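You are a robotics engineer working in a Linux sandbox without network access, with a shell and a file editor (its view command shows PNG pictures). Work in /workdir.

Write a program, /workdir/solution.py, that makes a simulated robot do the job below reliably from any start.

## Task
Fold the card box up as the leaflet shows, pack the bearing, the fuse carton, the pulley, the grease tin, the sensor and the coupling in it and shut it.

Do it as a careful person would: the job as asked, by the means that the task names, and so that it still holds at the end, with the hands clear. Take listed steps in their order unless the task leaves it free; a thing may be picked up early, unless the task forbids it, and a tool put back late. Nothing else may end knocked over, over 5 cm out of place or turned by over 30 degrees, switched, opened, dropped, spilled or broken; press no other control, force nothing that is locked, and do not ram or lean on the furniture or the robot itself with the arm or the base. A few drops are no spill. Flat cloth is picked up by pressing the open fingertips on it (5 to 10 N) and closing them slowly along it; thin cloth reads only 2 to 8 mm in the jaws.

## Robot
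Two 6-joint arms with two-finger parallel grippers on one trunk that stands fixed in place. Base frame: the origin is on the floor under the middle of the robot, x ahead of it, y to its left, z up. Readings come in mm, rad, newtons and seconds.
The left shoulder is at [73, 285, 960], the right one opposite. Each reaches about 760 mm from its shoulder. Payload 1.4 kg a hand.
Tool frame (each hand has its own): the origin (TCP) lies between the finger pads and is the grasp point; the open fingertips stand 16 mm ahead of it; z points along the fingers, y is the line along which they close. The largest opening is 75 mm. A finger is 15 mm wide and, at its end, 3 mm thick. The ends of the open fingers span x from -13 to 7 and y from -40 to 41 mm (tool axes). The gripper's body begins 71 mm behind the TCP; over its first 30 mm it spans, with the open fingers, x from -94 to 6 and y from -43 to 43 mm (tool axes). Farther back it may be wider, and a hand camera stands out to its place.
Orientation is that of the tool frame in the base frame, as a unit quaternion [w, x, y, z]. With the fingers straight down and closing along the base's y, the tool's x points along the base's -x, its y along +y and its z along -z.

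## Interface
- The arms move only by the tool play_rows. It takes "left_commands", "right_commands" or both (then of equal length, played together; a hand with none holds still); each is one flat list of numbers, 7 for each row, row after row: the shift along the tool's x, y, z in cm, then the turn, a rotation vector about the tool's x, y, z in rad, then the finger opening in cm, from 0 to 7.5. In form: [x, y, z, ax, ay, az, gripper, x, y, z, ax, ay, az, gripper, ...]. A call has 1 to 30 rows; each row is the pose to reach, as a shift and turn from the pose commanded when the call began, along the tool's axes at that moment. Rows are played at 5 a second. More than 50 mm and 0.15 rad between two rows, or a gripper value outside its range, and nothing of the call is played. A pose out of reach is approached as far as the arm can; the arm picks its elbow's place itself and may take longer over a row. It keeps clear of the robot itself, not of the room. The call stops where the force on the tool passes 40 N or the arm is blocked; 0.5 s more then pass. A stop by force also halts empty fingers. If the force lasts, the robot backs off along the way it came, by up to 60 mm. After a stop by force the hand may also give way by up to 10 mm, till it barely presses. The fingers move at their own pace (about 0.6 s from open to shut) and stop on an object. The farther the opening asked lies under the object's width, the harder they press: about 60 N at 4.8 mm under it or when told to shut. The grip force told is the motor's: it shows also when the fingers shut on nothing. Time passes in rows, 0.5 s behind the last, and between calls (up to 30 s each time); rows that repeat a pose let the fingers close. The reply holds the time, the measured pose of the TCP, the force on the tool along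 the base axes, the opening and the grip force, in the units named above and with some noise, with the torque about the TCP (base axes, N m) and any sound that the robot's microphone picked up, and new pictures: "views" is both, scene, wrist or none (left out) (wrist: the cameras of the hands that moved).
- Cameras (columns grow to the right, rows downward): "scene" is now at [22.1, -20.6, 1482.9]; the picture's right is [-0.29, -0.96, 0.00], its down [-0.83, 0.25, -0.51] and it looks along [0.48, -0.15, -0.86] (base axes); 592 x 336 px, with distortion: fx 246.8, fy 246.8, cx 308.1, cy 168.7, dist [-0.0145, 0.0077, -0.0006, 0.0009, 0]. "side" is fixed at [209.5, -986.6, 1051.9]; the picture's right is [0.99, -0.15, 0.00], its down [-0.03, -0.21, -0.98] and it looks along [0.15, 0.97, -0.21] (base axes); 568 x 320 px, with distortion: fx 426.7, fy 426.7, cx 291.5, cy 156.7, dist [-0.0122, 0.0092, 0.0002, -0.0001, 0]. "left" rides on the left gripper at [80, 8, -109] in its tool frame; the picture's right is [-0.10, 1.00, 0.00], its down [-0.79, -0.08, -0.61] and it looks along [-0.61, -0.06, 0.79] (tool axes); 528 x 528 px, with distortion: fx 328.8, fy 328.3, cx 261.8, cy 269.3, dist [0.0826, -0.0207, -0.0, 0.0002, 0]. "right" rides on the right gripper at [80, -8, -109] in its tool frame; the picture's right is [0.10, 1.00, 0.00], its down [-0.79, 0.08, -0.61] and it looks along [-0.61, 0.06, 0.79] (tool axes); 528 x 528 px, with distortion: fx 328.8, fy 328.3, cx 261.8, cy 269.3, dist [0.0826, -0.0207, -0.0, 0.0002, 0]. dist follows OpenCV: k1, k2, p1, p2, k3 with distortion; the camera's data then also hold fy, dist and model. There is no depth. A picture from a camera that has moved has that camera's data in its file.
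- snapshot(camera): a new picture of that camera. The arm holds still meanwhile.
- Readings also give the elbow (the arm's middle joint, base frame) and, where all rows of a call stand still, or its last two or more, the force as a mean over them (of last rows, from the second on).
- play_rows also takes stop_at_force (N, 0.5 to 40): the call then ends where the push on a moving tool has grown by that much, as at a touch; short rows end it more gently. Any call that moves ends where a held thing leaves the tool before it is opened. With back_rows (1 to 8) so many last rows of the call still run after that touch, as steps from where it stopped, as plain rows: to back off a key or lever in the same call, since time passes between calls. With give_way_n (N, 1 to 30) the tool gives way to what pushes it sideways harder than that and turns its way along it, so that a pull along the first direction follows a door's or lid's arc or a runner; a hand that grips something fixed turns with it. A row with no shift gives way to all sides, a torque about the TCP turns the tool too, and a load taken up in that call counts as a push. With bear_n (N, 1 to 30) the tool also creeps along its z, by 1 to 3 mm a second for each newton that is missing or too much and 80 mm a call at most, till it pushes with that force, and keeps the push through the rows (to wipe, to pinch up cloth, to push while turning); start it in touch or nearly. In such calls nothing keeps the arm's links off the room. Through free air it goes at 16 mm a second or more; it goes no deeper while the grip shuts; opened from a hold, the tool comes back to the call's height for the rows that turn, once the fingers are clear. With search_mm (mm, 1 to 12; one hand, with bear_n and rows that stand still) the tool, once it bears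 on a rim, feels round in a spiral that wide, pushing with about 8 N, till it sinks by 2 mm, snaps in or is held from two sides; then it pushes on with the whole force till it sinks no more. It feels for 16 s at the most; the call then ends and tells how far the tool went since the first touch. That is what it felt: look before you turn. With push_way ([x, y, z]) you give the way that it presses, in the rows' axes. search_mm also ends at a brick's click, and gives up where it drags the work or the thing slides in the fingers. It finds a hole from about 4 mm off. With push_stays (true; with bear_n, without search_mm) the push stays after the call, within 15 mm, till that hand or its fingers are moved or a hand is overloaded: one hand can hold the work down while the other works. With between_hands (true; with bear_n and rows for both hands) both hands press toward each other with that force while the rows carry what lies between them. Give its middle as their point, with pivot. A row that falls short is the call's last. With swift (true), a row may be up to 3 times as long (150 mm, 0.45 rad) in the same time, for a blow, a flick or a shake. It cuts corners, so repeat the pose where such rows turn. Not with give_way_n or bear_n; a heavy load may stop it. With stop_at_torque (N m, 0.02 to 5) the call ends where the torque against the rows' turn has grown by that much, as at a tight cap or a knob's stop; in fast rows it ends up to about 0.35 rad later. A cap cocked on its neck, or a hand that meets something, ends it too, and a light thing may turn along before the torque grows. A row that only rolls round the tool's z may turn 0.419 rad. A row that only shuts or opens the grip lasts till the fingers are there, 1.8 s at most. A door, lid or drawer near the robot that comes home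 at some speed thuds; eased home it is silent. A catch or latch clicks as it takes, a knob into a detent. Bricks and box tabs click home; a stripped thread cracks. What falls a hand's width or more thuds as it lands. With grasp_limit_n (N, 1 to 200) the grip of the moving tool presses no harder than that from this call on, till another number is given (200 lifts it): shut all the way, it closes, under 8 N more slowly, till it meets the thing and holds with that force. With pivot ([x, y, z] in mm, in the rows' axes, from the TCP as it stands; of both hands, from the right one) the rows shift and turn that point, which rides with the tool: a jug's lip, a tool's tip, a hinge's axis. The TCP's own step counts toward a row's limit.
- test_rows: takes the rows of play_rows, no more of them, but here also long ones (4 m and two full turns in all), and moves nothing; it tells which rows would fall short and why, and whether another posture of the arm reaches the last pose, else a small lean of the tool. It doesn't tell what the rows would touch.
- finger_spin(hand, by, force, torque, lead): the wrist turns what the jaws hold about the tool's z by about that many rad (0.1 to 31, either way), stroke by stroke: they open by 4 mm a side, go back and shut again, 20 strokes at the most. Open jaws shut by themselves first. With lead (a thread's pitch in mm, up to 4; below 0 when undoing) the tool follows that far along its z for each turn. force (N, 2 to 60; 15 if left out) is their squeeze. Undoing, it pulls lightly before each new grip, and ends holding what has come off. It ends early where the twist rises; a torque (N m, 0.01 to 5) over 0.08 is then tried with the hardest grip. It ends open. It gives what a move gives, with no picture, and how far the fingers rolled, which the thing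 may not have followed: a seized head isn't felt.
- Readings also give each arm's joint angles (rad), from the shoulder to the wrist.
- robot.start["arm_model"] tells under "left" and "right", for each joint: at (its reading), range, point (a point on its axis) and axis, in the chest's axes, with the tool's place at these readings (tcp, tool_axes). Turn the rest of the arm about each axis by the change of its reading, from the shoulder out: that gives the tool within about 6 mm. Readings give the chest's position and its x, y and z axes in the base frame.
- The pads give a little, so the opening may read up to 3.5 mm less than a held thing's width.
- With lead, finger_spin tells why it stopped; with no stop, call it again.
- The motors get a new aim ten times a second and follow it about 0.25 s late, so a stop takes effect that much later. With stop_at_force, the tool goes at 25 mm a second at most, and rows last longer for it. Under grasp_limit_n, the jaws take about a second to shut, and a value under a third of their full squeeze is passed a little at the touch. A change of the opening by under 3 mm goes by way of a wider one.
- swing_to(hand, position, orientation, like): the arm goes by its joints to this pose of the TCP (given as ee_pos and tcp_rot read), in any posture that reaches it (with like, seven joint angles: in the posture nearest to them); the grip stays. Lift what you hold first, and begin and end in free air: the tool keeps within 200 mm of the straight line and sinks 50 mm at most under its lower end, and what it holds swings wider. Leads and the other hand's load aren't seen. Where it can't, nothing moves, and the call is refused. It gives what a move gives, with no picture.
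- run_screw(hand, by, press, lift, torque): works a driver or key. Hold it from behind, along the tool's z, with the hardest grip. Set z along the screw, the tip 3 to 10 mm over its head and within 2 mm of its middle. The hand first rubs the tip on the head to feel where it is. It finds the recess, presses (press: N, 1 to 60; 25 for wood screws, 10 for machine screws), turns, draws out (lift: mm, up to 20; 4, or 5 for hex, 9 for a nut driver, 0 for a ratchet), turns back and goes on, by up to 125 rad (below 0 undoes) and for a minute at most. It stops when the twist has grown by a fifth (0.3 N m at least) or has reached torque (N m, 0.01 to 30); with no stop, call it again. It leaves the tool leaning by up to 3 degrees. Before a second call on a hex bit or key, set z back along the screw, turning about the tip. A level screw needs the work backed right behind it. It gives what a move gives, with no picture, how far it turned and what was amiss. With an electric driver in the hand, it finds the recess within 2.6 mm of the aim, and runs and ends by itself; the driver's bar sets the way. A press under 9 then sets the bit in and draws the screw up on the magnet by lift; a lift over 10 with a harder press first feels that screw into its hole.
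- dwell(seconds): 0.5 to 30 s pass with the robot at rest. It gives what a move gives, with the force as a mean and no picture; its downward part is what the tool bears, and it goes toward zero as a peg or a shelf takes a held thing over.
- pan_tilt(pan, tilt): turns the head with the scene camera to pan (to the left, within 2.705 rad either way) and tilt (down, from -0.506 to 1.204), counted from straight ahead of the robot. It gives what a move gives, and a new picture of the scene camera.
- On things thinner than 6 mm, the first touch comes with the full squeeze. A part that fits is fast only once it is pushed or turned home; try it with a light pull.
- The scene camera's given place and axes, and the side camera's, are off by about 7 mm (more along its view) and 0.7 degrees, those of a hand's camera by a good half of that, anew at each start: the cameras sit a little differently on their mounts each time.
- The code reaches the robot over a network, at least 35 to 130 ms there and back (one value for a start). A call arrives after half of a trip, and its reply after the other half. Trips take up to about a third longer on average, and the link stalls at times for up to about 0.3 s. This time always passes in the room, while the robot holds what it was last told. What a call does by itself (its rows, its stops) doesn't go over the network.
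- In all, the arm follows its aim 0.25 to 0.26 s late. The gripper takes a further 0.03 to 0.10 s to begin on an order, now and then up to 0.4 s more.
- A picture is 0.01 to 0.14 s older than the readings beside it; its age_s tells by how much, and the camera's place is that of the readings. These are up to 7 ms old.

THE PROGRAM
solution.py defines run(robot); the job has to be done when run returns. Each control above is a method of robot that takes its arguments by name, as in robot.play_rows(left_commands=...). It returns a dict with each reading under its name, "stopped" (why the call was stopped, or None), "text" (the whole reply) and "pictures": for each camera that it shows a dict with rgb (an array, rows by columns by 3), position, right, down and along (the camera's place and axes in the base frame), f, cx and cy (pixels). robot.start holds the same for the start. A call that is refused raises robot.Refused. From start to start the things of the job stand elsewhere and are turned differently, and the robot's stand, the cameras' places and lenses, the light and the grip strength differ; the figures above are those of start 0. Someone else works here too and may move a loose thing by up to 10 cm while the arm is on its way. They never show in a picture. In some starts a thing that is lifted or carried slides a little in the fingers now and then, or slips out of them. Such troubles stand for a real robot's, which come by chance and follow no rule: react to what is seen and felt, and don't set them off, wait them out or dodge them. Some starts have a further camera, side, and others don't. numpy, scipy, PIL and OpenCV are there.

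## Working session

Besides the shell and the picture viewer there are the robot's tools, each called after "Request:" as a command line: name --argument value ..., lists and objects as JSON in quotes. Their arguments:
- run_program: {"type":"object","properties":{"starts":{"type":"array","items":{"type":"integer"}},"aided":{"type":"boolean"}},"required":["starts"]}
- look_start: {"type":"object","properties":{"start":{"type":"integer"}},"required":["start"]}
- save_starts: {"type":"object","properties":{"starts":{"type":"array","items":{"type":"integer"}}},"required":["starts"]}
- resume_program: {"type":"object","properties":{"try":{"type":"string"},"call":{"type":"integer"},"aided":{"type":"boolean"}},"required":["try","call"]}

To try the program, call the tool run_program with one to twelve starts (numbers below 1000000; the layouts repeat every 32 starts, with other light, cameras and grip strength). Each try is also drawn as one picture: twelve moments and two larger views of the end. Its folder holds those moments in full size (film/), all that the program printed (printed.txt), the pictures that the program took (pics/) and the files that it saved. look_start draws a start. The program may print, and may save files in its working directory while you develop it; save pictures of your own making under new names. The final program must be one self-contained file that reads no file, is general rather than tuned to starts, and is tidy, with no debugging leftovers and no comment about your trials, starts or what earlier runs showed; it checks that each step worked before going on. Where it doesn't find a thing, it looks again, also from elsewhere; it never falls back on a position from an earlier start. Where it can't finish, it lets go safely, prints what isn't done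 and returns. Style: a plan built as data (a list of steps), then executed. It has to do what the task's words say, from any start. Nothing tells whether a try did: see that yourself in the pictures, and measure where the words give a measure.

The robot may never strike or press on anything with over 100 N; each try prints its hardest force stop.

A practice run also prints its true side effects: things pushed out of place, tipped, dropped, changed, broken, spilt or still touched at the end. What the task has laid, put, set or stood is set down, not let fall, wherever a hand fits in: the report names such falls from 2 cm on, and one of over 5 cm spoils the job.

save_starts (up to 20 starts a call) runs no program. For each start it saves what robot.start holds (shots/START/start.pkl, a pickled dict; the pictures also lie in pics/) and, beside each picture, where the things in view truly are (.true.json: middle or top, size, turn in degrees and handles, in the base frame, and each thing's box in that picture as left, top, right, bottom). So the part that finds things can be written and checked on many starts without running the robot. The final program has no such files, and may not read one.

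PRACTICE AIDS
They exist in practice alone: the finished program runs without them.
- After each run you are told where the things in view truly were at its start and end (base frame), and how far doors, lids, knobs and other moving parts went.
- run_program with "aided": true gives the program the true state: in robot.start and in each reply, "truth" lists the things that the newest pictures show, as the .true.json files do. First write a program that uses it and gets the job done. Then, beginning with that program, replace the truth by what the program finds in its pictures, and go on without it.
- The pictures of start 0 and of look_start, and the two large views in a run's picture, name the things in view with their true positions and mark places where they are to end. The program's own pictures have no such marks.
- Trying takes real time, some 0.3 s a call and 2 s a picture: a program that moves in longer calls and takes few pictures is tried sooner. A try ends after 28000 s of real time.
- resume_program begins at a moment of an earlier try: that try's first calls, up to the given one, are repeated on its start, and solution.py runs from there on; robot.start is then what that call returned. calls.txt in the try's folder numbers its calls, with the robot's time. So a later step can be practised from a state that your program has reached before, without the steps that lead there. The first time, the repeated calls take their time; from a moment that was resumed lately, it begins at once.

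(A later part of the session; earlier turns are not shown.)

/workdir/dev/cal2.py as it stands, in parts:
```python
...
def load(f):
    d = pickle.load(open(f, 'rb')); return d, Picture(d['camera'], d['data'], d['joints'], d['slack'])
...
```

```bash
cd /workdir; sed -n 331,660p src/g_fold.py
```

```text
    def settle(self, way, axes=(1, 1, 1)):
        """Go to a waypoint, and make good what the arm falls short of it."""
        self.work(way)
        self.work(way._replace(p=way.p - np.clip(self.error(way), -8, 8) * axes))

    def curl(self, away=36, low=5, wait=10):
        """Raise the front wall by its flap, pinch the flap, and carry it back down so that the wall top is creased."""
        angles = self.world.angles()
        edge = Edge('front', angles, 101.2, (0, -15, 15), 45)
        crease, start = edge.crease, angles['front'] + angles['top'] / 2

        def pinch(angle, lean, grip, push, up=3., pace=9.):
            p = crease.at(angle, 49.2, edge.place) + col(up + 5 * abs(sin(edge.tilt))) * crease.way(90 - lean)
            return Way(p, edge.axes(lean), grip, push * crease.way(angle + 90), {'front': angle, 'top': 90 - lean - angle}, pace)

        entry = [edge.way(start, 9, height, NO_FORCE, 12) for height in (25, -10)]
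        rise = edge.lift(start, 76, 5, 10)
        around, grasp = pinch(80, 8, 14., 2), pinch(82, 6, 0., 2)
        carry = [pinch(*row) for row in ((86, -12, 0., 2), (70, -20, 0., -2), (45, -away * .7, 0., -5), (22, -away * .9, 0., -7), (low, -away, 0., -8))]
        back = [pinch(25, -away * .9, 0., -3), pinch(38, -away * .7, 0., 0)]
        leave = [pinch(36, -20, 26., 0), pinch(36, -20, 26., 0, 70, 15)]
        self.begin(edge.cost, [*entry, *rise, around, *carry, *back, *leave], ['front', 'top', 'inner', 'ear_fl', 'ear_fr'], 20, 'raise the front wall')
        self.work(*entry)
        self.work(*rise)
        self.settle(around, EZ)
        self.note('around', around)
        self.shift[2] = self.cell.here(self.hand).p[2] - pick(around, self.choice).p[2]
        self.work(grasp, grasp)
        self.note('grasp', grasp)
        self.shift[2] = 0
        for w in carry:
            self.work(w)
            self.note('curl', w)
        self.cell.call('dwell', seconds=wait)
        for ways in back, leave:
            self.work(*ways)
            self.note('curl', ways[-1])

    def roll(self):
        """Push the flap over the ears and down with one finger, while the other finger backs the front wall."""
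        angles = self.world.angles()
        edge = Edge('front', angles, 0, (0, -12, 12), 45)
        crease, start, bent = edge.crease, angles['front'], angles['top'] + angles['inner']

        def on_flap(front, total, radius):
            hinge = crease.at(front, 49.2, edge.place) + 6.8 * crease.way(front + min(total, 88))
            return hinge + radius * crease.way(front + total) - CARD / 2 * crease.way(front + total + 90)

        def folds(front, total):
            return {'front': max(front, start), 'top': min(total, 88), 'inner': max(total - 88, 0)}

        def pushing(front, total, force):
            tip = on_flap(front, total, 26) - 3 * crease.way(front + total + 90) - 54 * crease.way(156)
            return edge.pad(tip, 24, 54., vec(0, *force), folds(front, total))

        def rolling(front, total, height, force):
            back = crease.at(front, height, edge.place) - CARD / 2 * crease.way(front + 90)
            _, y, z = (on_flap(front, total, 33) - back)[0]
            return edge.pad(back, np.degrees(np.arctan2(z, y)), np.hypot(y, z), vec(0, *force), folds(front, total), 6.)

        rise = [pushing(start - 8, bent, (0, 0)), pushing(start, bent, (0, 0)), pushing(62, bent + 5, (1, -.5)),
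                pushing(76, bent + 12, (2, -1.5)), pushing(86, max(bent + 15, 66), (2, -4))]
        above = rise[0]._replace(p=rise[0].p + 50 * EZ, pace=15)
        def squeezing(lean, gap, grip, height=17, down=0.):
            p = crease.at(90, height, edge.place) + (gap - CARD) / 2 * EY
            return Way(p, edge.axes(lean), grip, vec(0, 2, -down), folds(90, 180), 6.)

        over = [rolling(*row) for row in ((88, 85, 35, (2, -6)), (89, 105, 29, (2, -8)), (89, 125, 24, (2, -7)), (90, 145, 20, (2, -4)))]
        rock = [squeezing(-8, 24, 24.), squeezing(-22, 14, 24.), squeezing(0, 10, 24.), squeezing(0, 10, 24., 65)._replace(force=NO_FORCE, pace=15)]
        self.begin(edge.cost, [above, *rise, *over, *rock], ['front', 'top', 'inner', 'ear_fr', 'ear_fl'], 18, 'roll the front wall')
        self.work(*rise, *over, rock[0])
        self.cell.heard = ''
        for lean in (-8, -14, -20, -26, 0, -14, -22, -28):
            self.work(squeezing(lean, 14, 3., down=4))
            self.note(f"rock {lean}", rock[0])
            if 'click' in self.cell.heard:
                break
        self.work(*(way._replace(force=NO_FORCE) for way in (squeezing(lean, 14, 24.), *rock[2:])))

    def raise_back(self, tip=13):
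        """Tip the box by its front wall, pinch a wing with the other hand, and carry the lid up round the back crease."""
        crease, pivot = Crease('back', self.world.angles()), vec(0, -78, 0)
        side, slope, swing, flip = grid((1, -1), (30, 38, 22), (0, 15, 30, 45), (1, -1))
        out = vec(side * cos(slope), 0, sin(slope))
        R = aim(-out * col(cos(swing)) - EY * col(sin(swing)), col(flip) * EY)
        p = vec(side * 88, 198, CARD / 2) + 15 * out

        def way(angle, share):
            Q = rx(angle)
            return Way(crease.origin + (p - crease.origin) @ Q.T, Q @ R, 0., share * moment('back') / 49 * crease.way(angle + 90), {'back': angle}, 14)

        def tipped(way):
            return way._replace(p=pivot + (way.p - pivot) @ rx(tip).T, R=rx(tip) @ way.R)

        entry = [tipped(Way(p + vec(side * beyond, 0, height), R, grip, NO_FORCE, {'back': 24}, 12))
                 for beyond, height, grip in ((45, 35, 50.), (45, -12, 50.), (0, -12, 50.), (0, -4, 0.), (0, -4, 0.))]
        arc = [way(*row) for row in ((26, .4), (42, .6), (58, .8), (74, .9), (88, 1.2))]
        back = [way(70, .4), way(53, 0)]
        leave = [back[-1]._replace(p=back[-1].p - beyond * back[-1].R[..., 2], grip=30.) for beyond in (0, 60)]
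        self.begin(abs(slope - 30) / 30 + abs(swing - 15) / 60, [*entry[:3], *arc, *leave], ['back', 'lid', 'wing_r', 'wing_l'],
                   partial(self.pinches, ['front']), 'raise the back wall')
        self.cell.move({self.holder: [tipped(self.holding)._replace(force=-2 * EZ)]})
        self.cell.move({self.hand: [pick(way, self.choice) for way in entry]})
        self.note('pinched', entry[-1])
        self.work(*arc[:3])
        self.note('rising', arc[2])
        self.work(*arc[3:])
        self.cell.wait(8)
        self.note('risen', arc[-1])
        self.work(*back, *leave)
        self.world.assume(back=53, lid=0)

    def twist(self, fold, end, radius, place, posed, flips=(1, -1), tilts=(0, -12, 12, -24, 24), nod=0, lags=((24, 18), (42, 18), (12, 36), (50, 36)), touching=(), weight=12):
        """Fold an upright panel: the fingers fork its top edge and the wrist turns it round its crease.

        The wrist cannot roll all the way with the panel; for the rest the fork is opened wider."""
        angles = self.world.angles()
        start, settled = angles[fold], .59 * end
        flip, tilt, lean = grid(flips, tilts, (0, -7, 7) if not nod else (0,))

        def way(angle, play=1.5, lift=0., pose=posed, push=0., pace=12.):
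            crease, facing = Crease(fold, {**angles, **pose}), np.clip(angle, first, end - lag)
            up = crease.along * np.sign(crease.along[2])
            R = aim(-up, col(flip) * crease.way(facing)) @ rx(lean) @ ry(tilt + (nod and (nod - tilt) * np.clip((angle - 50) / 80, 0, 1)))
            return Way(crease.at(angle, radius, place) + lift * up, R, CARD + play + 26 * abs(sin(facing - angle)),
                       push * crease.way(angle + 90), {**pose, fold: angle}, pace)

        for first, lag in lags:
            entry = [way(start, 26, 50, {}, pace=15), way(start, 26, 0, {})]
            arc = [way(a, push=0 if nod else moment(fold) / radius) for a in (first / 2, *np.linspace(first, end - max(lag, 18), 6), end)]
            back = [way(a) for a in np.linspace(end - 18, settled, 3)]
            leave = [way(settled, 16), way(settled, 16, 50, pace=15)]
            if self.begin(np.square(tilt / 30) + abs(lean) / 14, [*entry, *arc, *leave], [fold, *touching], weight):
                break
        else:
            raise Trouble(f'no way to fold the {fold} from here')
        self.work(*entry, *arc[:2])
        self.note('twisting', arc[1])
        self.work(*arc[2:5])
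        self.note('twisting', arc[4])
        self.work(*arc[5:])
        self.cell.wait(8)
        self.note('twisted', arc[-1])
        self.work(*back, *leave)

    def wring(self, fold, end=161, radius=31, place=235):
        """Fold a wing of the raised lid: the fingers pinch it from above and the wrist turns it round its crease."""
        angles = self.world.angles()
        crease, start, settled = Crease(fold, angles), angles[fold], .59 * end
        tilt, ahead = grid((20, 12, 4, 28), (20, 32, 44))

        def way(angle, grip, lead=0., lift=0., pace=12.):
            R = aim(-crease.along, -crease.way(angle + lead)) @ ry(tilt)
            return Way(crease.at(angle, radius, place + lift), R, grip, NO_FORCE, {fold: np.max(angle), 'tuck': -45 * (np.max(angle) > 125)}, pace)

        first = max(start, 44)
        lead = np.maximum(ahead - start, 0)
        entry = [way(start, 48., lead, 55, 15), way(start, 48., lead)]
        grasp = [way(start + lead / 2, 22., lead / 2), way(start + lead, 0.)]
        arc = [way(angle, 0.) for angle in np.linspace(first + 10, end, 7)]
        back = [way(angle, 0.) for angle in np.linspace(end - 18, settled, 3)]
        leave = [way(settled, 20.), way(settled, 20., 0, 55, 15)]
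        self.begin(abs(tilt - 20) / 30 + ahead / 100, [*entry, *arc, *leave], [fold, 'lid', 'tuck'], 16, f'fold the {fold}')
        self.work(*entry, *grasp)
        self.note('pinched', grasp[-1])
        self.work(*arc[:3])
        self.note('wringing', arc[2])
        self.work(*arc[3:])
        self.cell.wait(8)
        self.note('wrung', arc[-1])
        self.work(*back, *leave)

    def bend_tuck(self, end=118):
        """Pinch the tuck and turn it forward; the lid is lowered meanwhile, which spares the wrist."""
        angles = self.world.angles()
        place, flip, tilt = grid((0, -20, 20), (1, -1), (0, -15, 15, -30, 30))
        slope = angles['back'] + angles['lid']

        def way(tuck, grip, lowered=0., ahead=0., lift=0., pace=12.):
            folds = {'back': angles['back'] - lowered * .55, 'lid': angles['lid'] - lowered * .45, 'tuck': tuck}
            crease = Crease('tuck', {**angles, **folds})
            R = aim(-crease.way(tuck + ahead), col(flip) * EX) @ ry(tilt)
            return Way(crease.at(tuck, 14 + lift + 5 * abs(sin(tilt)), place), R, grip, NO_FORCE, folds, pace)

        start, lowered, settled = angles['tuck'], max(slope - 28, 0), .59 * end
        ahead = max(30 - start, 0)
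        entry = [way(start, 60., 0, ahead, 70, 15), way(start, 60., 0, ahead)]
        grasp = [way(start + ahead / 2, 25., 0, ahead / 2), way(start + ahead, 0.)]
        arc = [way(start + ahead + t * (end - start - ahead), 0., t * lowered) for t in np.linspace(0, 1, 6)]
        back = [way(settled + 20, 0., lowered / 2), way(settled, 0., -8)]
        leave = [way(settled, 26.), way(settled, 26., 0, 0, 60, 15)]
        self.begin(np.square(tilt / 30) + abs(place) / 100, [*entry, *arc, *back, *leave], ['tuck', 'lid'], 14, 'bend the tuck')
        self.work(*entry, *grasp, grasp[-1])
        self.note('pinched', grasp[-1])
        self.work(*arc)
        self.cell.wait(6)
        self.note('bent', arc[-1])
        self.work(*back, *leave)

    def hem_tuck(self):
        """Straddle the top of the lid, plough the tuck down with the front finger, and squeeze it flat."""
        angles = self.world.angles()
        crease = Crease('tuck', angles)
        place, flip, tilt = grid((0, -20, 20), (1, -1), (0, -12, 12, -24, 24))
        R = aim(-crease.out, col(flip) * EX) @ ry(tilt)

        def way(depth, behind, ahead, push, tuck, grip=None, pace=7.):
            p = crease.at(0, -depth, place) + (ahead - behind) / 2 * crease.up
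            return Way(p, R, ahead + behind if grip is None else grip, -push * crease.out, {'tuck': tuck}, pace)

        start = angles['tuck']
        entry = [way(-65, 16, 26, 0, start, pace=15), way(-22, 16, 26, 0, start)]
        plough = [way(-8, 16, 26, 3, 75), way(2, 16, 26, 7, 95), way(9, 14, 26, 8, 108), way(14, 3, 24, 8, 120), way(26, 3, 22, 6, 140), way(36, 3, 20, 3, 155)]
        squeeze = way(36, 1.5, 4.5, 0, 177, 0.)
        leave = [way(36, 6, 24, 0, 150), way(20, 10, 40, 0, 110), way(-40, 14, 40, 0, 104, pace=15)]
        self.begin(np.square(tilt / 30) + abs(place) / 100, [*entry, *plough, squeeze, *leave], ['tuck', 'lid'], 14, 'flatten the tuck')
        self.work(*entry)
        for w in plough:
            self.work(w)
            self.note('plough', w)
        self.work(squeeze, squeeze, squeeze)
        self.cell.wait(10)
        self.note('squeezed', squeeze)
        self.work(*leave)

    def shut(self, squeeze=112):
        """Straddle the lid's edge: one finger pushes the lid over, the other bends the tuck in behind the front wall."""
        angles = self.world.angles()
        place, flip, tilt, swing = grid((0, -20, 20), (1, -1), (0, -12, 12, -24, 24, -34, 34), (0, -20, 20))

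        def way(rear, lean, grip, force, folds, pace=12.):
            """The waypoint with the rear pad's tip at a point, and the wrist leaning toward the front."""
            p = rear - grip / 2 * vec(0, cos(lean), sin(lean)) + vec(place, 0, 4 * abs(sin(tilt)))
            return Way(p, rx(lean) @ rz(swing) @ aim(-EZ, col(flip) * EX) @ ry(tilt), grip, force, folds, pace)

        def hooked(back, lid, force):
            folds = {'back': back, 'lid': lid}
            corner = Crease('lid', folds).at(lid, 144.3, 0)
            return way(corner + vec(0, 2, -30), 0, 75., -force * EY, folds)

        def on_lid(lid, radius):
            crease = Crease('lid', {'back': 90})
            return crease.at(lid, radius, 0) - CARD / 2 * crease.way(lid + 90), crease.way(lid + 90)

        def pressing(lid, lean, force, off=0., pace=10.):
            rear, ahead = on_lid(lid, np.interp(lid, (20, 56, 80, 86), (112, 102, 102, 112)))
            return way(rear - off * ahead, lean, 75., force * ahead, {'back': 90, 'lid': lid}, pace)

        def guiding(lid, tuck, lean, force):
            folds = {'back': 90, 'lid': lid, 'tuck': tuck}
            (rear, ahead), crease = on_lid(lid, 102), Crease('tuck', folds)
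            face = -crease.way(tuck + 90)
            grip = ((crease.origin - rear) @ face + CARD / 2) / (vec(0, -cos(lean), -sin(lean)) @ face)
            return way(rear, lean, grip, force * ahead + (tuck - angles['tuck']) / 12 * EY, folds, 6.)

        start, bent = angles['back'], angles['lid']
        first = hooked(start, bent, 0)
        entry = [first._replace(p=first.p + vec(0, 18, height), pace=15) for height in (85, 0)]
        rise = [hooked(start + t * (90 - start), bent + t * 8, 1.3 * t) for t in np.linspace(0, 1, 5)]
        over = [pressing(lid, lean, 1.8) for lid, lean in ((22, 0), (34, 0), (46, 3), (56, 7))]
        guide = [pressing(64, 10, 1.8), guiding(64, 92, 10, 1.8), guiding(64, squeeze, 10, 1.8), guiding(72, squeeze, 14, 1.8), guiding(78, squeeze - 4, 16, 2)]
        down = [pressing(80, 4, 2, 0, 6), pressing(86, 4, 4, 0, 5), pressing(91, 4, 5, 0, 5)]
        leave = [pressing(90, 4, 0), pressing(90, 4, 0, 15, 6), pressing(90, 4, 0, 60)]
        self.begin(np.square(tilt / 30) + abs(place) / 100 + abs(swing) / 30, [*entry, *rise, *over, *guide, *down, *leave], ['lid', 'tuck', 'top', 'inner', 'front'],
                   self.corners, 'shut the lid', 16)
        print('      holder', self.cell.at(self.holder)[0] - self.holding.p)
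        self.work(*entry, *rise, *over)
        self.note('over', over[-1])
        for w in guide:
            self.work(w)
            self.note('guide', w)
            print('      holder', self.cell.at(self.holder)[0] - self.holding.p)
        self.let_go()
        for w in down:
            self.work(w)
            self.note('down', w)
        self.cell.wait(12)
        self.note('pressed', down[-1])
        for w in leave:
            self.work(w)
            self.note('leave', w)

    def carry(self, poses, walls=('front', 'side_r', 'side_l')):
        """Slide the box over the table through poses (x, y, turn), holding it by a wall."""
        Rb, tb = self.world.box()
        cost, pinch, touching = self.pinches(walls)
        pinch = pinch._replace(force=NO_FORCE)
        slide = []
        for *place, yaw in poses:
            Q, t = Rb.T @ rz(yaw), (vec(*place, tb[2]) - tb) @ Rb
            slide.append(Way(pinch.p @ Q.T + t + EZ, Q @ pinch.R, 0., NO_FORCE, None, 16))
        entry = [pinch._replace(p=pinch.p + height * EZ, grip=30., pace=12) for height in (55, 0)]
        leave = [slide[-1]._replace(p=slide[-1].p + height * EZ, grip=30.) for height in (0, 55)]
        self.begin(cost, [*entry, *slide, *leave], touching, 0, 'slide the box')
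        self.work(*entry, pinch, pinch)
        self.note('pinched', pinch)
        self.work(*slide, slide[-1])
        self.note('slid', slide[-1])
        self.work(*leave)
        self.world.x[[30, 31, 35]] = *poses[-1][:2], np.radians(poses[-1][2])

    def drag(self, poses):
        """Slide the box over the table through poses (x, y, turn), with the open fingertips pressed on its base."""
        Rb, tb = self.world.box()
        x, y, tilt, roll = grid((0, -25, 25), (0, -25, 25), (0, -15, 15, -30, 30), range(0, 360, 20))
        R = rz(roll) @ DOWN @ ry(tilt)
        press = Way(vec(x, y, CARD + extent(R, -EZ)), R, 66., -13 * EZ, pace=3)
        slide, last = [], np.zeros(3)
        for *place, yaw in poses:
            Q, t = Rb.T @ rz(yaw), (vec(*place, tb[2]) - tb) @ Rb
            slide.append(Way(press.p @ Q.T + t, Q @ R, 66., press.force + 4.8 * (t - last) / (np.linalg.norm(t - last) + 1), None, 14))
            last = t
        above = press._replace(p=press.p + 60 * EZ, force=NO_FORCE, pace=15)
        free = slide[-1]._replace(force=NO_FORCE)
        self.begin(np.hypot(x, y) / 100 + abs(tilt) / 60, [above, press, *slide], ['base'], 0, 'slide the box')
        self.work(above._replace(p=press.p + 6 * EZ), press._replace(force=NO_FORCE), press._replace(force=-2 * EZ), press, *slide, free._replace(force=press.force))
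        self.note('slid', free)
        self.work(free, free._replace(p=free.p + 4 * EZ, force=EZ), free._replace(p=free.p + 60 * EZ))
        self.world.x[[30, 31, 35]] = *poses[-1][:2], np.radians(poses[-1][2])

    def note(self, *what):
        pass
```

```bash
cd /workdir; cat src/h_pack.py dev/x_dev.py dev/fake.py dev/mk.sh dev/cal4.py dev/cal5.py dev/last.sh dev/mont.py dev/lib.py
```

```text
# ---------------------------------------------------------------------------------------------
# Packing
# ---------------------------------------------------------------------------------------------
Part = namedtuple('Part', 'length width height slot')
PARTS = {
    'bearing': Part(42, 42, 16, (-52, 37)),
    'fuse carton': Part(52, 34, 18, (-48, -22)),
    'pulley': Part(38, 38, 20, (0, 42)),
    'grease tin': Part(44, 44, 19, (52, 36)),
    'sensor': Part(52, 28, 18, (48, -24)),
    'coupling': Part(30, 30, 22, (0, -20)),
}
GRASP_HEIGHT = 5.   # of the fingertips over what the part stands on


def part_balls(name):
    """A part as spheres, about the middle of its foot."""
    length, width, height, _ = PARTS[name]
    if length == width:
        around = np.arange(0, 360, 30)
        return np.vstack([vec(0, 0, height / 2, height / 2), vec(*(length - height) / 2 * np.array([cos(around), sin(around)]), height / 2, height / 2)])
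    x, y = grid(np.linspace(-1, 1, 4) * (length - height * .8) / 2, np.linspace(-1, 1, 3) * (width - height * .8) / 2)
    return vec(x, y, height / 2, height / 2)


class Packer:
    def __init__(self, cell):
        self.cell, self.world = cell, cell.world
        self.lying = {}     # name: (foot, turn) in the base frame, of the parts outside the box
        self.packed = {}    # the same in the box frame, of those inside

    def others(self, name):
        """Spheres of all the other parts, in the base frame."""
        poses = {**self.lying, **{n: (self.cell.to_base(p, rz(0))[0], yaw + self.world.pose[2]) for n, (p, yaw) in self.packed.items()}}
        return np.vstack([[0, 0, -1e4, 1], *(placed(part_balls(n), p, rz(yaw)) for n, (p, yaw) in poses.items() if n != name)])

    def best(self, hand, name, foot, yaw, cost, grasp, play):
        """The roomiest of many poses of a part (base frame) for a hand with this grasp: cost, index and waypoint."""
        cell, arm, (side, tilt), others = self.cell, self.cell.arms[hand], grasp, self.others(name)
        R = rz(yaw + side) @ DOWN @ ry(tilt)
        way = Way(*cell.to_box(foot + (GRASP_HEIGHT + 5 * abs(sin(tilt))) * EZ, R), min(PARTS[name][side % 180 == 0] + play, 75), pace=14)
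        q, _, strain = cell.solve(hand, [way, way._replace(p=way.p + 30 * EZ), way._replace(p=way.p + 65 * EZ)])
        good = np.flatnonzero(np.isfinite(strain))
        if not len(good):
            return np.inf, None, None
        balls, part = arm.body(q[:, good], way.grip), placed(part_balls(name), foot[good], rz(yaw[good]))
        room = np.min([gap(balls[0], others), gap(part, others), cell.room(balls).min(0), cell.card_room(balls, {}, ['base']).min(0)], 0)
        total = np.where(room > -2, cost[good] + strain[good] + np.square(np.maximum(10 - room, 0) / 6), np.inf)
        return total.min(), good[total.argmin()], pick(way, good[total.argmin()])

    def plan(self, name, feet, yaws, cost):
        """The best hand and grasp to take a part from where it lies to one of many poses."""
        foot, yaw = self.lying[name]
        round_ = PARTS[name].length == PARTS[name].width
        turns = yaw + np.arange(0, 360, 10 if round_ else 360)
        best = (np.inf,)
        for tilt, hand, side in product((0, 10, -10, 20, 28, 35, 42), HANDS[::-1], (0,) if round_ else (0, 180, 90, 270)):
            price = abs(tilt) / 40 + (side % 180) / 120
            if price < best[0]:
                first, j, take = self.best(hand, name, foot + 0 * col(turns), turns, 0 * turns, (side, tilt), 30)
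                if price + first < best[0]:
                    second, i, put = self.best(hand, name, feet, yaws, cost, (side, tilt), 7)
                    best = min(best, (price + first + second, hand, take, put, i), key=lambda plan: plan[0])
        return best

    def pack(self, name):
        x, y, yaw = grid((0, -5, 5), (0, -6, 6), range(0, 360, 15))
        feet, cost = vec(*PARTS[name].slot, CARD) + vec(x, y, 0), np.hypot(x, y) / 20
        if PARTS[name].length != PARTS[name].width:
            cost += abs(sin(yaw))
        plan = self.plan(name, self.cell.to_base(feet, rz(0))[0], yaw + self.world.pose[2], cost)
        if not np.isfinite(plan[0]):
            raise Trouble(f'no way to pack the {name}')
        print(name, plan[:2], plan[2].R[:, 2], plan[3].p, plan[3].R[:, 0])
        self.transfer(name, *plan[1:4])
        self.packed[name] = feet[plan[4]], yaw[plan[4]]
        del self.lying[name]

    def transfer(self, name, hand, take, put):
        cell, arm = self.cell, self.cell.arms[hand]
        raised = lambda way, height, grip, pace=14: way._replace(p=way.p + height * EZ, grip=grip, pace=pace)
        cell.park(OTHER[hand])
        cell.reach(hand, raised(take, 45, take.grip))
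        cell.move({hand: [raised(take, 10, take.grip), raised(take, 0, take.grip, 5)]})
        cell.move({hand: [raised(take, 0, 0.)] * 5}, grasp_limit_n=25)
        print(' took', arm.width, cell.at(hand)[0] - take.p)
        cell.move({hand: [raised(take, 8, 0., 5), raised(take, 65, 0.)]})
        cell.travel(hand, cell.joints(hand, raised(put, 65, 0.)), 0., part_balls(name))
        cell.move({hand: [raised(put, 10, 0.), raised(put, -1, 0., 4)]})
        print(' put', arm.width, cell.at(hand)[0] - put.p)
        cell.move({hand: [put, put, raised(put, 25, put.grip, 8), raised(put, 65, put.grip)]}, grasp_limit_n=200)


import pickle, os, sys, time
from PIL import Image
np.set_printoptions(precision=1, suppress=True, linewidth=200)
TRUTH = {'side_r': 'right side', 'side_l': 'left side', 'ear_fr': 'right front ear', 'ear_fl': 'left front ear', 'ear_br': 'right back ear', 'ear_bl': 'left back ear', 'front': 'front wall', 'top': 'wall top', 'inner': 'inner wall', 'back': 'back wall', 'lid': 'lid', 'wing_r': 'right lid wing', 'wing_l': 'left lid wing', 'tuck': 'lid flap'}
SHORT = {'card box ' + v: k for k, v in TRUTH.items()}


class Dev(Cell):
    calls = 0; truth = []; bias = None; mute = ('ear_br', 'ear_bl')

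    def call(self, name, **kw):
        r = super().call(name, **kw); self.calls += 1
        extra = [l for l in r['text'].split('\n') if not l.startswith(('time_s', 'left_', 'right_', 'chest', 'head pan', 'taken', 'stops so')) and 'joints allow' not in l]
        if extra: print('   !!', self.calls, extra)
        self.truth = r.get('truth', [])
        if 'time_s' in r: self.time = r['time_s']
        return r

    def stopped(self, arms):
        print('   stop:', [(a.hand, a.force, felt(self, a.hand), a.width) for a in arms])

    def drifted(self, a):
        print('   drift:', self.calls, a.hand, a.kin.forward(a.q)[0] - a.kin.forward(a.goal)[0])

    def true_box(self):
        b = [t for t in self.truth if t['name'] == 'card box']
        return b and vec(*b[0]['centre'][:2], np.radians(b[0]['yaw'])).tolist()

    def oracle(self):
        for t in self.truth:
            if t['name'] in SHORT: self.world.x[ANGLE.start + FOLDS.index(SHORT[t['name']])] = np.radians(t['now'])
        b = self.true_box()
        if b:
            if self.bias is None: self.bias = self.world.x[[30, 31, 35]] - b
            self.world.x[[30, 31, 35]] = self.bias + b

    def told(self):
        out = {SHORT.get(t['name'], t['name']): round(t['now']) for t in self.truth if 'now' in t and abs(t['now']) > 1.5 and SHORT.get(t['name']) not in self.mute}; out = dict(sorted(out.items()))
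        b = [t for t in self.truth if t['name'] == 'card box']
        return str(out).replace("'", '') + (f" box {[int(v) for v in b[0]['centre']]} {b[0]['yaw']:.0f} {b[0]['tilt']}" if b else '')

    def mark(self, name='', folder=None):
        print('MARK', self.calls, name, 't', self.time, self.told())
        keep = dict(calls=self.calls, x=self.world.x.copy(), P=self.world.P.copy(), kin={h: self.world.kin[h].__dict__ for h in HANDS}, bias=self.bias, obstacles=self.obstacles,
                    arms={h: {k: v for k, v in a.__dict__.items() if k not in ('world', 'kin')} for h, a in self.arms.items()},
                    hold=folder and (folder.holder, folder.holding and tuple(folder.holding)))
        pickle.dump(keep, open(f'state_{self.calls}.pkl', 'wb'))

    @classmethod
    def resume(cls, robot, path):
        d = pickle.load(open(path, 'rb')); c = cls.__new__(cls); c.robot = robot; c.reply = robot.start; c.heard = ''
        kin = {}
        for h in HANDS: kin[h] = Kinematics.__new__(Kinematics); kin[h].__dict__.update(d['kin'][h])
        c.world = World(kin); c.world.x, c.world.P = d['x'], d['P']; c.calls = d['calls']; c.arms = {}; c.bias = d.get('bias')
        c.obstacles = d.get('obstacles', np.array([[0, 0, -1e4, 1.]])); c.truth = robot.start.get('truth', []); c.time = 0
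        for h in HANDS:
            a = c.arms[h] = Arm.__new__(Arm); a.__dict__.update(d['arms'][h]); a.world = c.world; a.kin = kin[h]
            if robot.start['time_s'] > 0:
                q = a.q.copy(); a.read(robot.start)
                if np.abs(q - a.q).max() > .004: print('REPLAY DIFFERS', h, (a.q - q) * 1000); a.relax()
        f = DevFolder(c)
        if d.get('hold') and d['hold'][0]: f.holder, f.holding = d['hold'][0], Way(*d['hold'][1])
        return c, f

    def look(self, camera):
        r = self.call('snapshot', camera=camera); d = r['pictures'][camera]
        a = self.arms.get(camera)
        pic = Picture(camera, d, a.q.copy() if a else None, a.slack if a else None)
        Image.fromarray(d['rgb']).save(f'p{self.calls:03d}_{camera}.png')
        pickle.dump(dict(camera=camera, data=d, joints=pic.joints, slack=pic.slack, truth=r.get('truth'), x=self.world.x.copy(), P=self.world.P.copy(), q={h: a.q.copy() for h, a in self.arms.items()}, width={h: a.width for h, a in self.arms.items()}, kin={h: self.world.kin[h].__dict__ for h in HANDS}), open(f'p{self.calls:03d}_{camera}.pkl', 'wb'))
        return pic


def felt(c, hand):
    a = c.arms[hand]; J = a.kin.levers(a.q)
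    return c.world.box()[0].T @ np.linalg.lstsq(J / STIFFNESS[:, None] / FRICTION[:, None], (a.told - a.q - a.lead) / FRICTION, rcond=None)[0]


class DevFolder(Folder):
    def note(self, what, way):
        c = self.cell; print(f' {c.calls} {what} {self.hand} at', c.at(self.hand)[0], 'err', self.error(way), 'felt', felt(c, self.hand), f'w {c.arms[self.hand].width:.1f}', c.told())

    def choose(self, cost, ways, touching, weight, what, held):
        t = time.time()
        chosen = super().choose(cost, ways, touching, weight, what, held)
        if not chosen: self.why(ways, touching, weight); return chosen
        hand, i, h = chosen
        w = pick(ways[2], i); n = lambda v: np.round(v).astype(int)
        print(f'> {what}: {hand} cost {cost[i]:.2f} p', n(w.p), 'z', n(w.R[:, 2] * 100), 'x', n(w.R[:, 0] * 100), *(('hold', n(h.p), n(h.R[:, 2] * 100), n(h.R[:, 0] * 100), n(h.force[2])) if h else ()), f'{time.time() - t:.1f}s')
        return hand, i, h

    def why(self, ways, touching, weight):
        from collections import Counter
        c = self.cell; Rb, tb = c.world.box()
        for hand in HANDS:
            n = Counter(); arm = c.arms[hand]; q, push, strain = c.solve(hand, ways); alive = np.ones(len(strain), bool)
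            def kill(mask, name):
                k = int((alive & mask).sum()); alive[mask] = False
                if k: n[name] += k
            for i, way in enumerate(ways): kill(arm.joints(*c.to_base(way.p + 0 * q[i, :, :3], way.R))[1] < .06, f'ik{i}')
            kill(arm.lag(q, push).max(0) > LAG, 'bend'); kill(~np.isfinite(strain), 'bentik')
            for i, way in enumerate(ways):
                b = arm.body(q[i], way.grip); kill(c.room(b) < 8, f'room{i}'); b = placed(b[:, :-4], -tb @ Rb, Rb.T)
                if way.folds is None: continue
                for bounds, (name, (R, t)) in zip(BOUNDS, panel_poses({**c.world.angles(), **way.folds}).items()):
                    g = block_gaps((b[..., :3] - t) @ R, *bounds) - b[..., 3]
                    if name not in touching: kill(g[:, :2 * len(FINGER)].min(1) < 3, f'{i}:{name}:finger')
                    kill(g[:, 2 * len(FINGER):].min(1) < 3, f'{i}:{name}:body')
            print(hand, dict(n), 'ok', alive.sum(), 'holds', alive.any() and weight and len(self.holds(OTHER[hand], weight, [pick(w, alive.argmax()) for w in ways])[0]))
"""Dry run of solution.py on a robot that follows its commands."""
import sys, os, re, pickle, runpy, numpy as np, time
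os.makedirs('/tmp/dry', exist_ok=True); os.chdir('/tmp/dry')
G = runpy.run_path('/workdir/solution.py'); globals().update({k: v for k, v in G.items() if not k.startswith('__')})
st = pickle.load(open(f'/workdir/shots/{sys.argv[1]}/start.pkl', 'rb'))
class Fake:
    start = st; t = 0
    def reply(self):
        c = Fake.cell; r = dict(time_s=round(self.t, 1), text='time_s', stopped=None, pictures=st['pictures'], truth=[])
        for h, a in c.arms.items():
            q = np.zeros(7); q[a.kin.JOINTS] = a.goal
            r.update({h + '_joint angles': q, h + '_ee_pos': a.kin.forward(a.goal)[0], h + '_grip_width': a.grip, h + '_wrist_force': np.zeros(3), h + '_grasp_force': 0})
        return r
    def play_rows(self, **kw):
        rows = [np.reshape(v, (-1, 7)) for k, v in kw.items() if k.endswith('commands')]; self.t += .2 * len(rows[0]) + .65; return self.reply()
    def __getattr__(self, n): return lambda **kw: self.reply()
D = G['Dev']; call = D.call
def spy(self, n, **kw): Fake.cell = self; return call(self, n, **kw)
D.call = spy
F = G['Folder']
if hasattr(F, 'push'):
    pry, push = F.pry, F.push
    def setang(self, fold, a): self.world.x[ANGLE.start + FOLDS.index(fold)] = np.radians(a)
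    def pry2(self, fold, r, pl, sq, end, *a, **k): o = pry(self, fold, r, pl, sq, end, *a, **k); setang(self, fold, rest(end)); return o
    def push2(self, fold, end, *a, **k): push(self, fold, end, *a, **k); setang(self, fold, rest(end))
    F.push = push2; F.pry = pry2
    roll = F.roll
    def roll2(self): roll(self); [setang(self, n, 90) for n in 'front top inner side_l side_r ear_fl ear_fr'.split()]
    F.roll = roll2
    twist = F.twist
    def twist2(self, fold, end, *a, **k): twist(self, fold, end, *a, **k); setang(self, fold, .59 * end)
    F.twist = twist2
    rb = F.raise_back
    def rb2(self, *a, **k): rb(self, *a, **k); setang(self, 'back', 53); setang(self, 'lid', 10)
    F.raise_back = rb2
    wr = F.wring
    def wr2(self, fold, *a, **k): wr(self, fold, *a, **k); setang(self, fold, 95)
    F.wring = wr2
    bt, ht = F.bend_tuck, F.hem_tuck
    def bt2(self): bt(self); setang(self, 'tuck', 69)
    def ht2(self): ht(self); setang(self, 'tuck', 104)
    F.bend_tuck, F.hem_tuck = bt2, ht2
    curl = F.curl
    def curl2(self, *a, **k): curl(self, *a, **k); setang(self, 'front', 46); setang(self, 'top', 46)
    F.curl = curl2
t = time.time(); G['run'](Fake()); print('cpu', time.time() - t)
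#!/bin/bash
cd /workdir; cat > /tmp/run_now.py; cat src/a_math.py src/b_box.py src/c_shape.py dev/c_see0.py src/d_move.py src/e_cell.py src/g_fold.py src/h_pack.py dev/x_dev.py /tmp/run_now.py > solution.py; python3 -m py_compile solution.py
exec(open('/workdir/dev/cal3.py').read().split("if __name__")[0])
import copy
TIP_SEEN = G['TIP_SEEN']
SG = np.array([.0035, .001, .0005, .001, .0015, .001])
def model(A, P):
    k = A['k']; k2 = copy.copy(k); k2.links = [l.copy() for l in k.links]
    for i, (j, ax) in enumerate(((1, 2), (2, 0), (2, 2), (3, 2), (4, 2), (0, 0))): k2.links[j][ax] += P['len'][i]
    q = A['q']; dq = P['off'] - SG * A['slack'] + P['tau'] * A['tau'] + P['sg'] * sg(A) + P['lin'] * lin(A) + P['sq'] * lin(A) ** 2
    (p0, R0), (p1, R1) = k.forward(q), k2.forward(q + dq)
    B = turn(np.r_[P['tilt'], 0]); p1, R1 = (p1 - k.foot) @ B.T + k.foot + P['base'], B @ R1
    m = P['mount']; R, t = A['R0'] @ turn(m[3:]), A['t0'] + A['R0'] @ m[:3]; D = R1 @ inv(R0)
    o = A['o'][0]; Y = (TIP_SEEN @ R0[0].T + p0[0] - t[0]) @ R[0]; uv = cv2.projectPoints(Y, np.zeros(3), np.zeros(3), o['K'], o['dist'])[0].reshape(2, 2)
    R, t = D @ R, p1 + apply(D, t - p0)
    Q = turn(EZ * P['box'][2]); c = vec(400, 100, 740); Rm, tm = Q @ A['R'], (A['t'] - c) @ Q.T * (1 + P['scale']) + c + np.r_[P['box'][:2], 0]
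    e = np.c_[tm - t, Rotation.from_matrix(Rm @ inv(R)).as_rotvec()]
    return e, e[:, :3] + np.cross(e[:, 3:], p1 + R1 @ TIP - t), (o['uv'] - uv).ravel()
PRI = dict(mount=[4] * 3 + [.007] * 3, off=[.06] * 6, box=[.4, .4, .004], len=[6] * 6, tau=[.005] * 3 + [.02] * 3, sg=[.005] * 6, lin=[.02] * 6, sq=[.02] * 6, tilt=[.02] * 2, base=[10] * 3, scale=[.02])
def fit(A, free, tips=1.):
    free = ['mount', 'off', 'box'] + free; sd = np.concatenate([PRI[n] for n in free])
    def unpack(x):
        P = {n: np.zeros(len(v)) for n, v in PRI.items()}; i = 0
        for n in free: P[n] = (x * sd)[i:i + len(PRI[n])]; i += len(PRI[n])
        return P
    good = np.ones(len(A['q']), bool); x = np.zeros(len(sd))
    for _ in range(2):
        def res(x):
            e, _, uv = model(A, unpack(x)); return np.r_[apply(A['W'], e)[good].ravel() / 2, uv / tips, x]
        x = least_squares(res, x).x; e, tip, uv = model(A, unpack(x)); chi = np.linalg.norm(apply(A['W'], e), axis=1); good = chi < 3 * np.median(chi)
    return unpack(x), np.mean(chi[good] ** 2), np.sqrt((tip[good] ** 2).mean(0)), uv
if __name__ == '__main__':
  D = [data(run, h) for run in ('060_start30', '060_start3', '060_start9') for h in HANDS]
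  for free in ([], ['base'], ['len'], ['tilt'], ['tau'], ['lin'], ['scale'], ['base', 'tilt'], ['base', 'tilt', 'tau'], ['len', 'tau'], ['len', 'tau', 'base', 'tilt'], ['len', 'tau', 'base', 'tilt', 'lin', 'sq', 'sg', 'scale']):
    R = [fit(A, free) for A in D]
    print(free, np.array([r[1] for r in R]), 'tip', np.mean([r[2] for r in R], 0))
    if len(free) in (1, 3, 8) and free[0] not in ('tilt', ):
        for n in free: print('   ', n, *[np.round(r[0][n] * (1 if n in ('len', 'base') else 1000), 1) for r in R])
exec(open("/workdir/dev/cal4.py").read().rsplit("if __name__", 1)[0])
D = [data(run, h) for run in ('060_start30', '060_start3', '060_start9') for h in HANDS]
for com, W in ((-110, 1.), (-150, 1.), (-80, 1.)):
  for A in D:
    A['tau'] = apply(A['k'].levers(A['q'], vec(-15, 0, com)), -EZ * W * 10) / 1000
  PRI['tau'] = [.005] * 3 + [.02] * 3
  R = [fit(A, ['base', 'tilt', 'tau']) for A in D]; print(com, np.array([r[1] for r in R]), np.median([r[0]['tau'] for r in R], 0) * 1000)
for A in D: A['tau'] = apply(A['k'].levers(A['q'], vec(-15, 0, -110)), -EZ * 10) / 1000
R = [fit(A, ['base', 'tilt', 'tau']) for A in D]
for A, (P, chi, tip, uv) in zip(D, R):
    k = A['k']; q = A['q']; dq = P['off'] + P['tau'] * A['tau']; B = turn(np.r_[P['tilt'], 0])
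    (p0, R0), (p1, R1) = k.forward(q), k.forward(q + dq); p1 = (p1 - k.foot) @ B.T + k.foot + P['base']
    print('off', P['off'] * 1000, 'base', P['base'], P['tilt'] * 1000, 'raw err mean', (p1 - p0).mean(0), 'sd', (p1 - p0).std(0), 'tips', uv, 'mount', P['mount'] * [1, 1, 1, 57, 57, 57])
#!/bin/bash
cd /workdir; d=$(ls -d runs/* | tail -1); echo $d; grep -v "stops so far: [0-9]*'\]" $d/printed.txt | cut -c1-260; date
import sys
from PIL import Image, ImageDraw
out=sys.argv[1]; cols=int(sys.argv[2]); fs=sys.argv[3:]
rot=False; sc=1
while fs and fs[0].startswith('-'):
    if fs[0]=='-r': rot=True
    else: sc=float(fs[0][2:])
    fs=fs[1:]
ims=[Image.open(f).convert('RGB') for f in fs]
if rot: ims=[i.rotate(180) if i.width==i.height else i for i in ims]
ims=[i.resize((int(i.width*sc),int(i.height*sc)),Image.LANCZOS) for i in ims]
w=max(i.width for i in ims);h=max(i.height for i in ims)
W=Image.new('RGB',(w*cols,h*((len(ims)+cols-1)//cols)))
for k,(i,f) in enumerate(zip(ims,fs)):
    ImageDraw.Draw(i).text((3,3),f.split('/')[-1][:-4],fill=(255,0,0))
    W.paste(i,((k%cols)*w,(k//cols)*h))
W.save(out)
import os; os.chdir('/workdir')
for f in ('src/a_math.py','src/b_box.py','src/c_shape.py','dev/c_see0.py','src/d_move.py','dev/e_exp.py'): exec(open(f).read())
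import json, glob
def things(s):
    out={}
    for f in glob.glob(f'shots/{s}/pics/*.true.json'):
        for t in json.load(open(f))['things']: out[t['name']]=t
    return out
```

```bash
cd /workdir; cat /tmp/run_now.py; cat dev/cal3.py | head -40; ls runs/060_start30 | head -8; ls runs/060_start30 | wc -l; ls runs; ls shots/30 shots/30/pics; python3 -c "
import json
for t in json.load(open('shots/30/pics/'+sorted(__import__('os').listdir('shots/30/pics'))[-4]))['things']: print(t)" 2>&1 | cut -c1-250 | head -30
```

```text
def run(robot):
    c = Dev(robot); rng = np.random.default_rng(1)
    b = [t for t in robot.start['truth'] if t['name'] == 'card box'] if 'truth' in robot.start else [dict(centre=[422, 59, 741], yaw=-92)]
    c.park(*HANDS); c.call('pan_tilt', pan=0., tilt=1.05); c.look('scene')
    b = c.true_box() or [422, 59, -1.6]
    c.world.x[[30, 31, 35]] = b
    Rb, tb = c.world.box()
    for h in HANDS:
        a = c.arms[h]; n = 0
        while n < 42:
            p = vec(rng.uniform(260, 620), a.kin.side * rng.uniform(-160, 330 if h == 'left' else 420), TABLE + rng.uniform(60, 200))
            if h == 'left' and p[0] > 430 and p[1] > 250: continue
            out = unit((p - a.kin.foot) * [1, 1, 0]); heading = np.degrees(np.arctan2(out[1], out[0]))
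            R = rz(heading) @ ry(-rng.uniform(-20, 50)) @ rx(rng.uniform(-45, 45)) @ rz(rng.uniform(-110, 110)) @ DOWN
            q, m = a.joints(p, R)
            if m < .1: continue
            cam, look = p + R @ vec(80, 0, -125), R @ vec(-.61, 0, .79)
            X = np.c_[SAMPLES[::8, 2:4], np.zeros(len(SAMPLES[::8]))] @ Rb.T + tb
            d = X - cam; seen = (unit(d) @ (R @ unit(vec(-.45, 0, .89))) > cos(34)) & (np.linalg.norm(d, axis=1) < 520)
            balls = a.body(q, 75)
            if seen.mean() < .3 or c.room(balls) < 25 or (balls[:-4, 2] - balls[:-4, 3]).min() < TABLE + 45: continue
            try: c.travel(h, q, 75.)
            except Trouble as e: print(e); continue
            c.look(h); n += 1
            if n % 6 == 0:
                c.travel(h, q + rng.choice([-1, 1], 6) * .05, 75.); c.travel(h, q, 75.); c.look(h)
        c.park(h)
    c.look('scene')
import sys, glob, pickle, runpy, numpy as np
from scipy.optimize import least_squares
G = runpy.run_path('/workdir/runs/060_start30/solution.py'); globals().update({k: v for k, v in G.items() if not k.startswith('__')})
def gravity(k, q):
    tcp, R, pts, ax = k.chain(q)
    hand = tcp + R @ vec(-15, 0, -110)
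    masses = [((pts[:, 1] + pts[:, 2]) / 2, 1, 1.2), ((pts[:, 2] + pts[:, 3]) / 2, 2, 1.0), ((pts[:, 3] + pts[:, 4]) / 2, 3, .45), (pts[:, 4], 4, .35), (hand, 5, .9)]
    tau = np.zeros(q.shape)
    for p, last, m in masses:
        tau[:, :last + 1] += (np.cross(ax, p[:, None] - pts)[..., 2] * -9.81e-3 * m)[:, :last + 1]
    return tau
def data(run, h):
    out, kd = pickle.load(open(f'/tmp/cal_{run}.pkl', 'rb')); k = Kinematics.__new__(Kinematics); k.__dict__.update(kd[h])
    o = [a for a in out if a['h'] == h]; A = {n: np.array([a[n] for a in o]) for n in 'q slack R t R0 t0 cov'.split()}; A['k'] = k
    A['W'] = np.linalg.cholesky(np.linalg.inv(A['cov'] + np.diag([.3] * 3 + [.0005] * 3) ** 2)).swapaxes(1, 2); A['tau'] = gravity(k, A['q']); A['o'] = o
    return A
def errors(A, dq, m, box):
    k = A['k']; (p0, R0), (p1, R1) = k.forward(A['q']), k.forward(A['q'] + dq)
    R, t = A['R0'] @ turn(m[3:]), A['t0'] + A['R0'] @ m[:3]; D = R1 @ inv(R0)
    R, t = D @ R, p1 + apply(D, t - p0)
    Q = turn(box[3:]); c = vec(400, 100, 740); Rm, tm = Q @ A['R'], (A['t'] - c) @ Q.T + c + box[:3]
    e = np.c_[tm - t, Rotation.from_matrix(Rm @ inv(R)).as_rotvec()]
    return e, e[:, :3] + np.cross(e[:, 3:], p1 + R1 @ TIP - t)
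def fit(A, feats, prior=None):
    F = feats(A); n = F.shape[-1]
    def res(x):
        e, _ = errors(A, F @ x[12:], x[:6], x[6:12])
        return np.r_[apply(A['W'], e).ravel(), x[:6] / ([4] * 3 + [.007] * 3), x[6:12] / [.6, .6, .2, 1e-4, 1e-4, .006], x[12:] / .3]
    s = least_squares(res, np.zeros(12 + n), loss='soft_l1', f_scale=2, x_scale='jac'); x = s.x
    e, tip = errors(A, F @ x[12:], x[:6], x[6:12])
    return x, np.sqrt(np.diag(np.linalg.inv(s.jac.T @ s.jac))), s.cost / len(e), np.sqrt((tip ** 2).mean(0)), e
def diag(*fs): return lambda A: np.concatenate([f(A)[:, :, None] * np.eye(6) for f in fs], -1)
one = lambda A: np.ones_like(A['q']); slack = lambda A: A['slack']; tau = lambda A: A['tau']; sg = lambda A: np.tanh(A['tau'] / .15); lin = lambda A: A['q'] - A['q'].mean(0)
if __name__ == '__main__':
  for run in ('060_start30', '060_start3', '060_start9'):
    for h in HANDS:
        A = data(run, h); print(run, h, 'tau', A['tau'].mean(0), A['tau'].std(0))
        for name, fs in dict(one=[one], slack=[one, slack], tau=[one, slack, tau], sg=[one, slack, sg], lin=[one, slack, lin], both=[one, slack, tau, sg], all=[one, slack, tau, sg, lin]).items():
            x, sd, cost, tip, e = fit(A, diag(*fs)); print(f'  {name:6} {cost:6.1f}', tip, *(np.round(x[12:].reshape(-1, 6) * 1000).astype(int) if name in ('both', 'all') else ()))
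calls.txt
film
film.png
p004_scene.pkl
p004_scene.png
p006_left.pkl
p006_left.png
p008_left.pkl
206
003_start3
004_start3
005_start3
006_start30
007_start30
008_start30
009_start30
010_start30
011_start30
012_start30
013_start30
014_start30
015_start30
016_start30
017_start30
018_start30
019_start30
020_start30
021_start30
022_start30
023_start30
024_start30
025_start30
026_start30
027_start30
028_start0
028_start18
028_start3
028_start30
029_start30
030_start30
031_start30
032_start30
033_start30
034_start30
035_start30
036_start30
037_start30
038_start30
039_start30
040_start30
041_start30
042_start30
043_start30
044_start30
045_start30
046_start30
047_start30
048_start30
049_start30
050_start30
051_start30
052_start30
053_start30
054_start30
055_start30
056_start30
057_start30
058_start30
059_start30
060_start3
060_start30
060_start9
shots/30:
pics
start.pkl

shots/30/pics:
000_left.json
000_left.png
000_left.true.json
000_right.json
000_right.png
000_right.true.json
000_scene.json
000_scene.png
000_scene.true.json
000_side.json
000_side.png
000_side.true.json
{'name': 'card box', 'centre': [422.0, 59.0, 741.0], 'size': [183.0, 153.0, 3.0], 'yaw': -92.0, 'tilt': 0, 'foot_top_z': [740.0, 743.0], 'box': [270, 191, 321, 229]}
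{'name': 'bearing', 'centre': [550.0, -186.0, 752.0], 'size': [42.0, 42.0, 16.0], 'yaw': 177.0, 'tilt': 0, 'foot_top_z': [744.0, 760.0], 'box': [351, 176, 362, 186]}
{'name': 'card box inside', 'top': [424.0, 59.0, 743.0], 'size': [156.0, 116.0], 'yaw': -92.0}
{'name': 'fuse carton', 'centre': [461.0, -174.0, 753.0], 'size': [52.0, 34.0, 18.0], 'yaw': 168.0, 'tilt': 0, 'foot_top_z': [744.0, 762.0], 'box': [351, 192, 361, 207]}
{'name': 'pulley', 'centre': [539.0, -265.0, 754.0], 'size': [38.0, 38.0, 20.0], 'yaw': 172.0, 'tilt': 0, 'foot_top_z': [744.0, 764.0], 'box': [370, 180, 380, 189]}
{'name': 'grease tin', 'centre': [450.0, -253.0, 753.0], 'size': [44.0, 44.0, 19.0], 'yaw': -176.0, 'tilt': 0, 'foot_top_z': [744.0, 763.0], 'box': [370, 196, 383, 208]}
{'name': 'sensor', 'centre': [524.0, -344.0, 753.0], 'size': [52.0, 28.0, 18.0], 'yaw': 175.0, 'tilt': 0, 'foot_top_z': [744.0, 762.0]}
{'name': 'coupling', 'centre': [439.0, -332.0, 755.0], 'size': [30.0, 30.0, 22.0], 'yaw': 172.0, 'tilt': 0, 'foot_top_z': [744.0, 766.0], 'box': [393, 200, 402, 210]}
{'name': 'card box inner wall', 'centre': [265.0, 65.0, 741.0], 'handles': [[249.0, 65.0, 741.0]], 'moves': 'turns', 'axis': [0.03, 1.0, 0.0], 'pivot': [290.0, 64.0, 741.0], 'now': 0.0, 'shut_open': [90.0, 0.0], 'box': [268, 241, 319, 259]}
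{'name': 'card box wall top', 'centre': [293.0, 64.0, 741.0], 'moves': 'turns', 'axis': [0.03, 1.0, 0.0], 'pivot': [296.0, 64.0, 741.0], 'now': -0.0, 'shut_open': [90.0, 0.0], 'box': [270, 240, 319, 244]}
{'name': 'card box front wall', 'centre': [321.0, 63.0, 741.0], 'moves': 'turns', 'axis': [0.03, 1.0, 0.0], 'pivot': [345.0, 62.0, 741.0], 'now': -0.0, 'shut_open': [90.0, 0.0], 'box': [268, 226, 321, 242]}
{'name': 'card box right front ear', 'centre': [316.0, -53.0, 741.0], 'handles': [[293.0, -48.0, 741.0]], 'moves': 'turns', 'axis': [0.03, 1.0, 0.0], 'pivot': [345.0, -55.0, 741.0], 'now': -0.0, 'shut_open': [90.0, 0.0], 'box': [321, 228, 333, 245]}
{'name': 'card box right side', 'centre': [418.0, -57.0, 741.0], 'moves': 'turns', 'axis': [-1.0, 0.03, 0.0], 'pivot': [419.0, -32.0, 741.0], 'now': 0.0, 'shut_open': [90.0, 0.0], 'box': [320, 198, 333, 229]}
{'name': 'card box left front ear', 'centre': [323.0, 179.0, 741.0], 'handles': [[300.0, 170.0, 741.0]], 'moves': 'turns', 'axis': [0.03, 1.0, 0.0], 'pivot': [353.0, 179.0, 741.0], 'now': -0.0, 'shut_open': [90.0, 0.0], 'box': [256, 226, 271, 242]}
{'name': 'spares tray', 'centre': [495.0, -259.0, 746.0], 'size': [210.0, 270.0, 12.0], 'yaw': 172.0, 'tilt': 0, 'foot_top_z': [740.0, 752.0], 'box': [341, 170, 413, 221]}
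{'name': 'card box left side', 'centre': [426.0, 176.0, 741.0], 'moves': 'turns', 'axis': [1.0, -0.03, 0.0], 'pivot': [425.0, 151.0, 741.0], 'now': 0.0, 'shut_open': [90.0, 0.0], 'box': [258, 192, 276, 226]}
```

```bash
cd /workdir; python3 dev/mont.py /tmp/m.png 3 -r -s0.9 runs/026*/p047_left.png runs/030*/p144_right.png runs/037*/p199_left.png runs/038*/p189_left.png runs/039*/p204_right.png runs/053*/p324_right.png; python3 dev/mont.py /tmp/m2.png 3  runs/027*/p048_scene.png runs/029*/p116_scene.png runs/035*/p150_scene.png runs/040*/p204_scene.png runs/048*/p275_scene.png runs/059*/p305_scene.png
```

```text
(no output)
```

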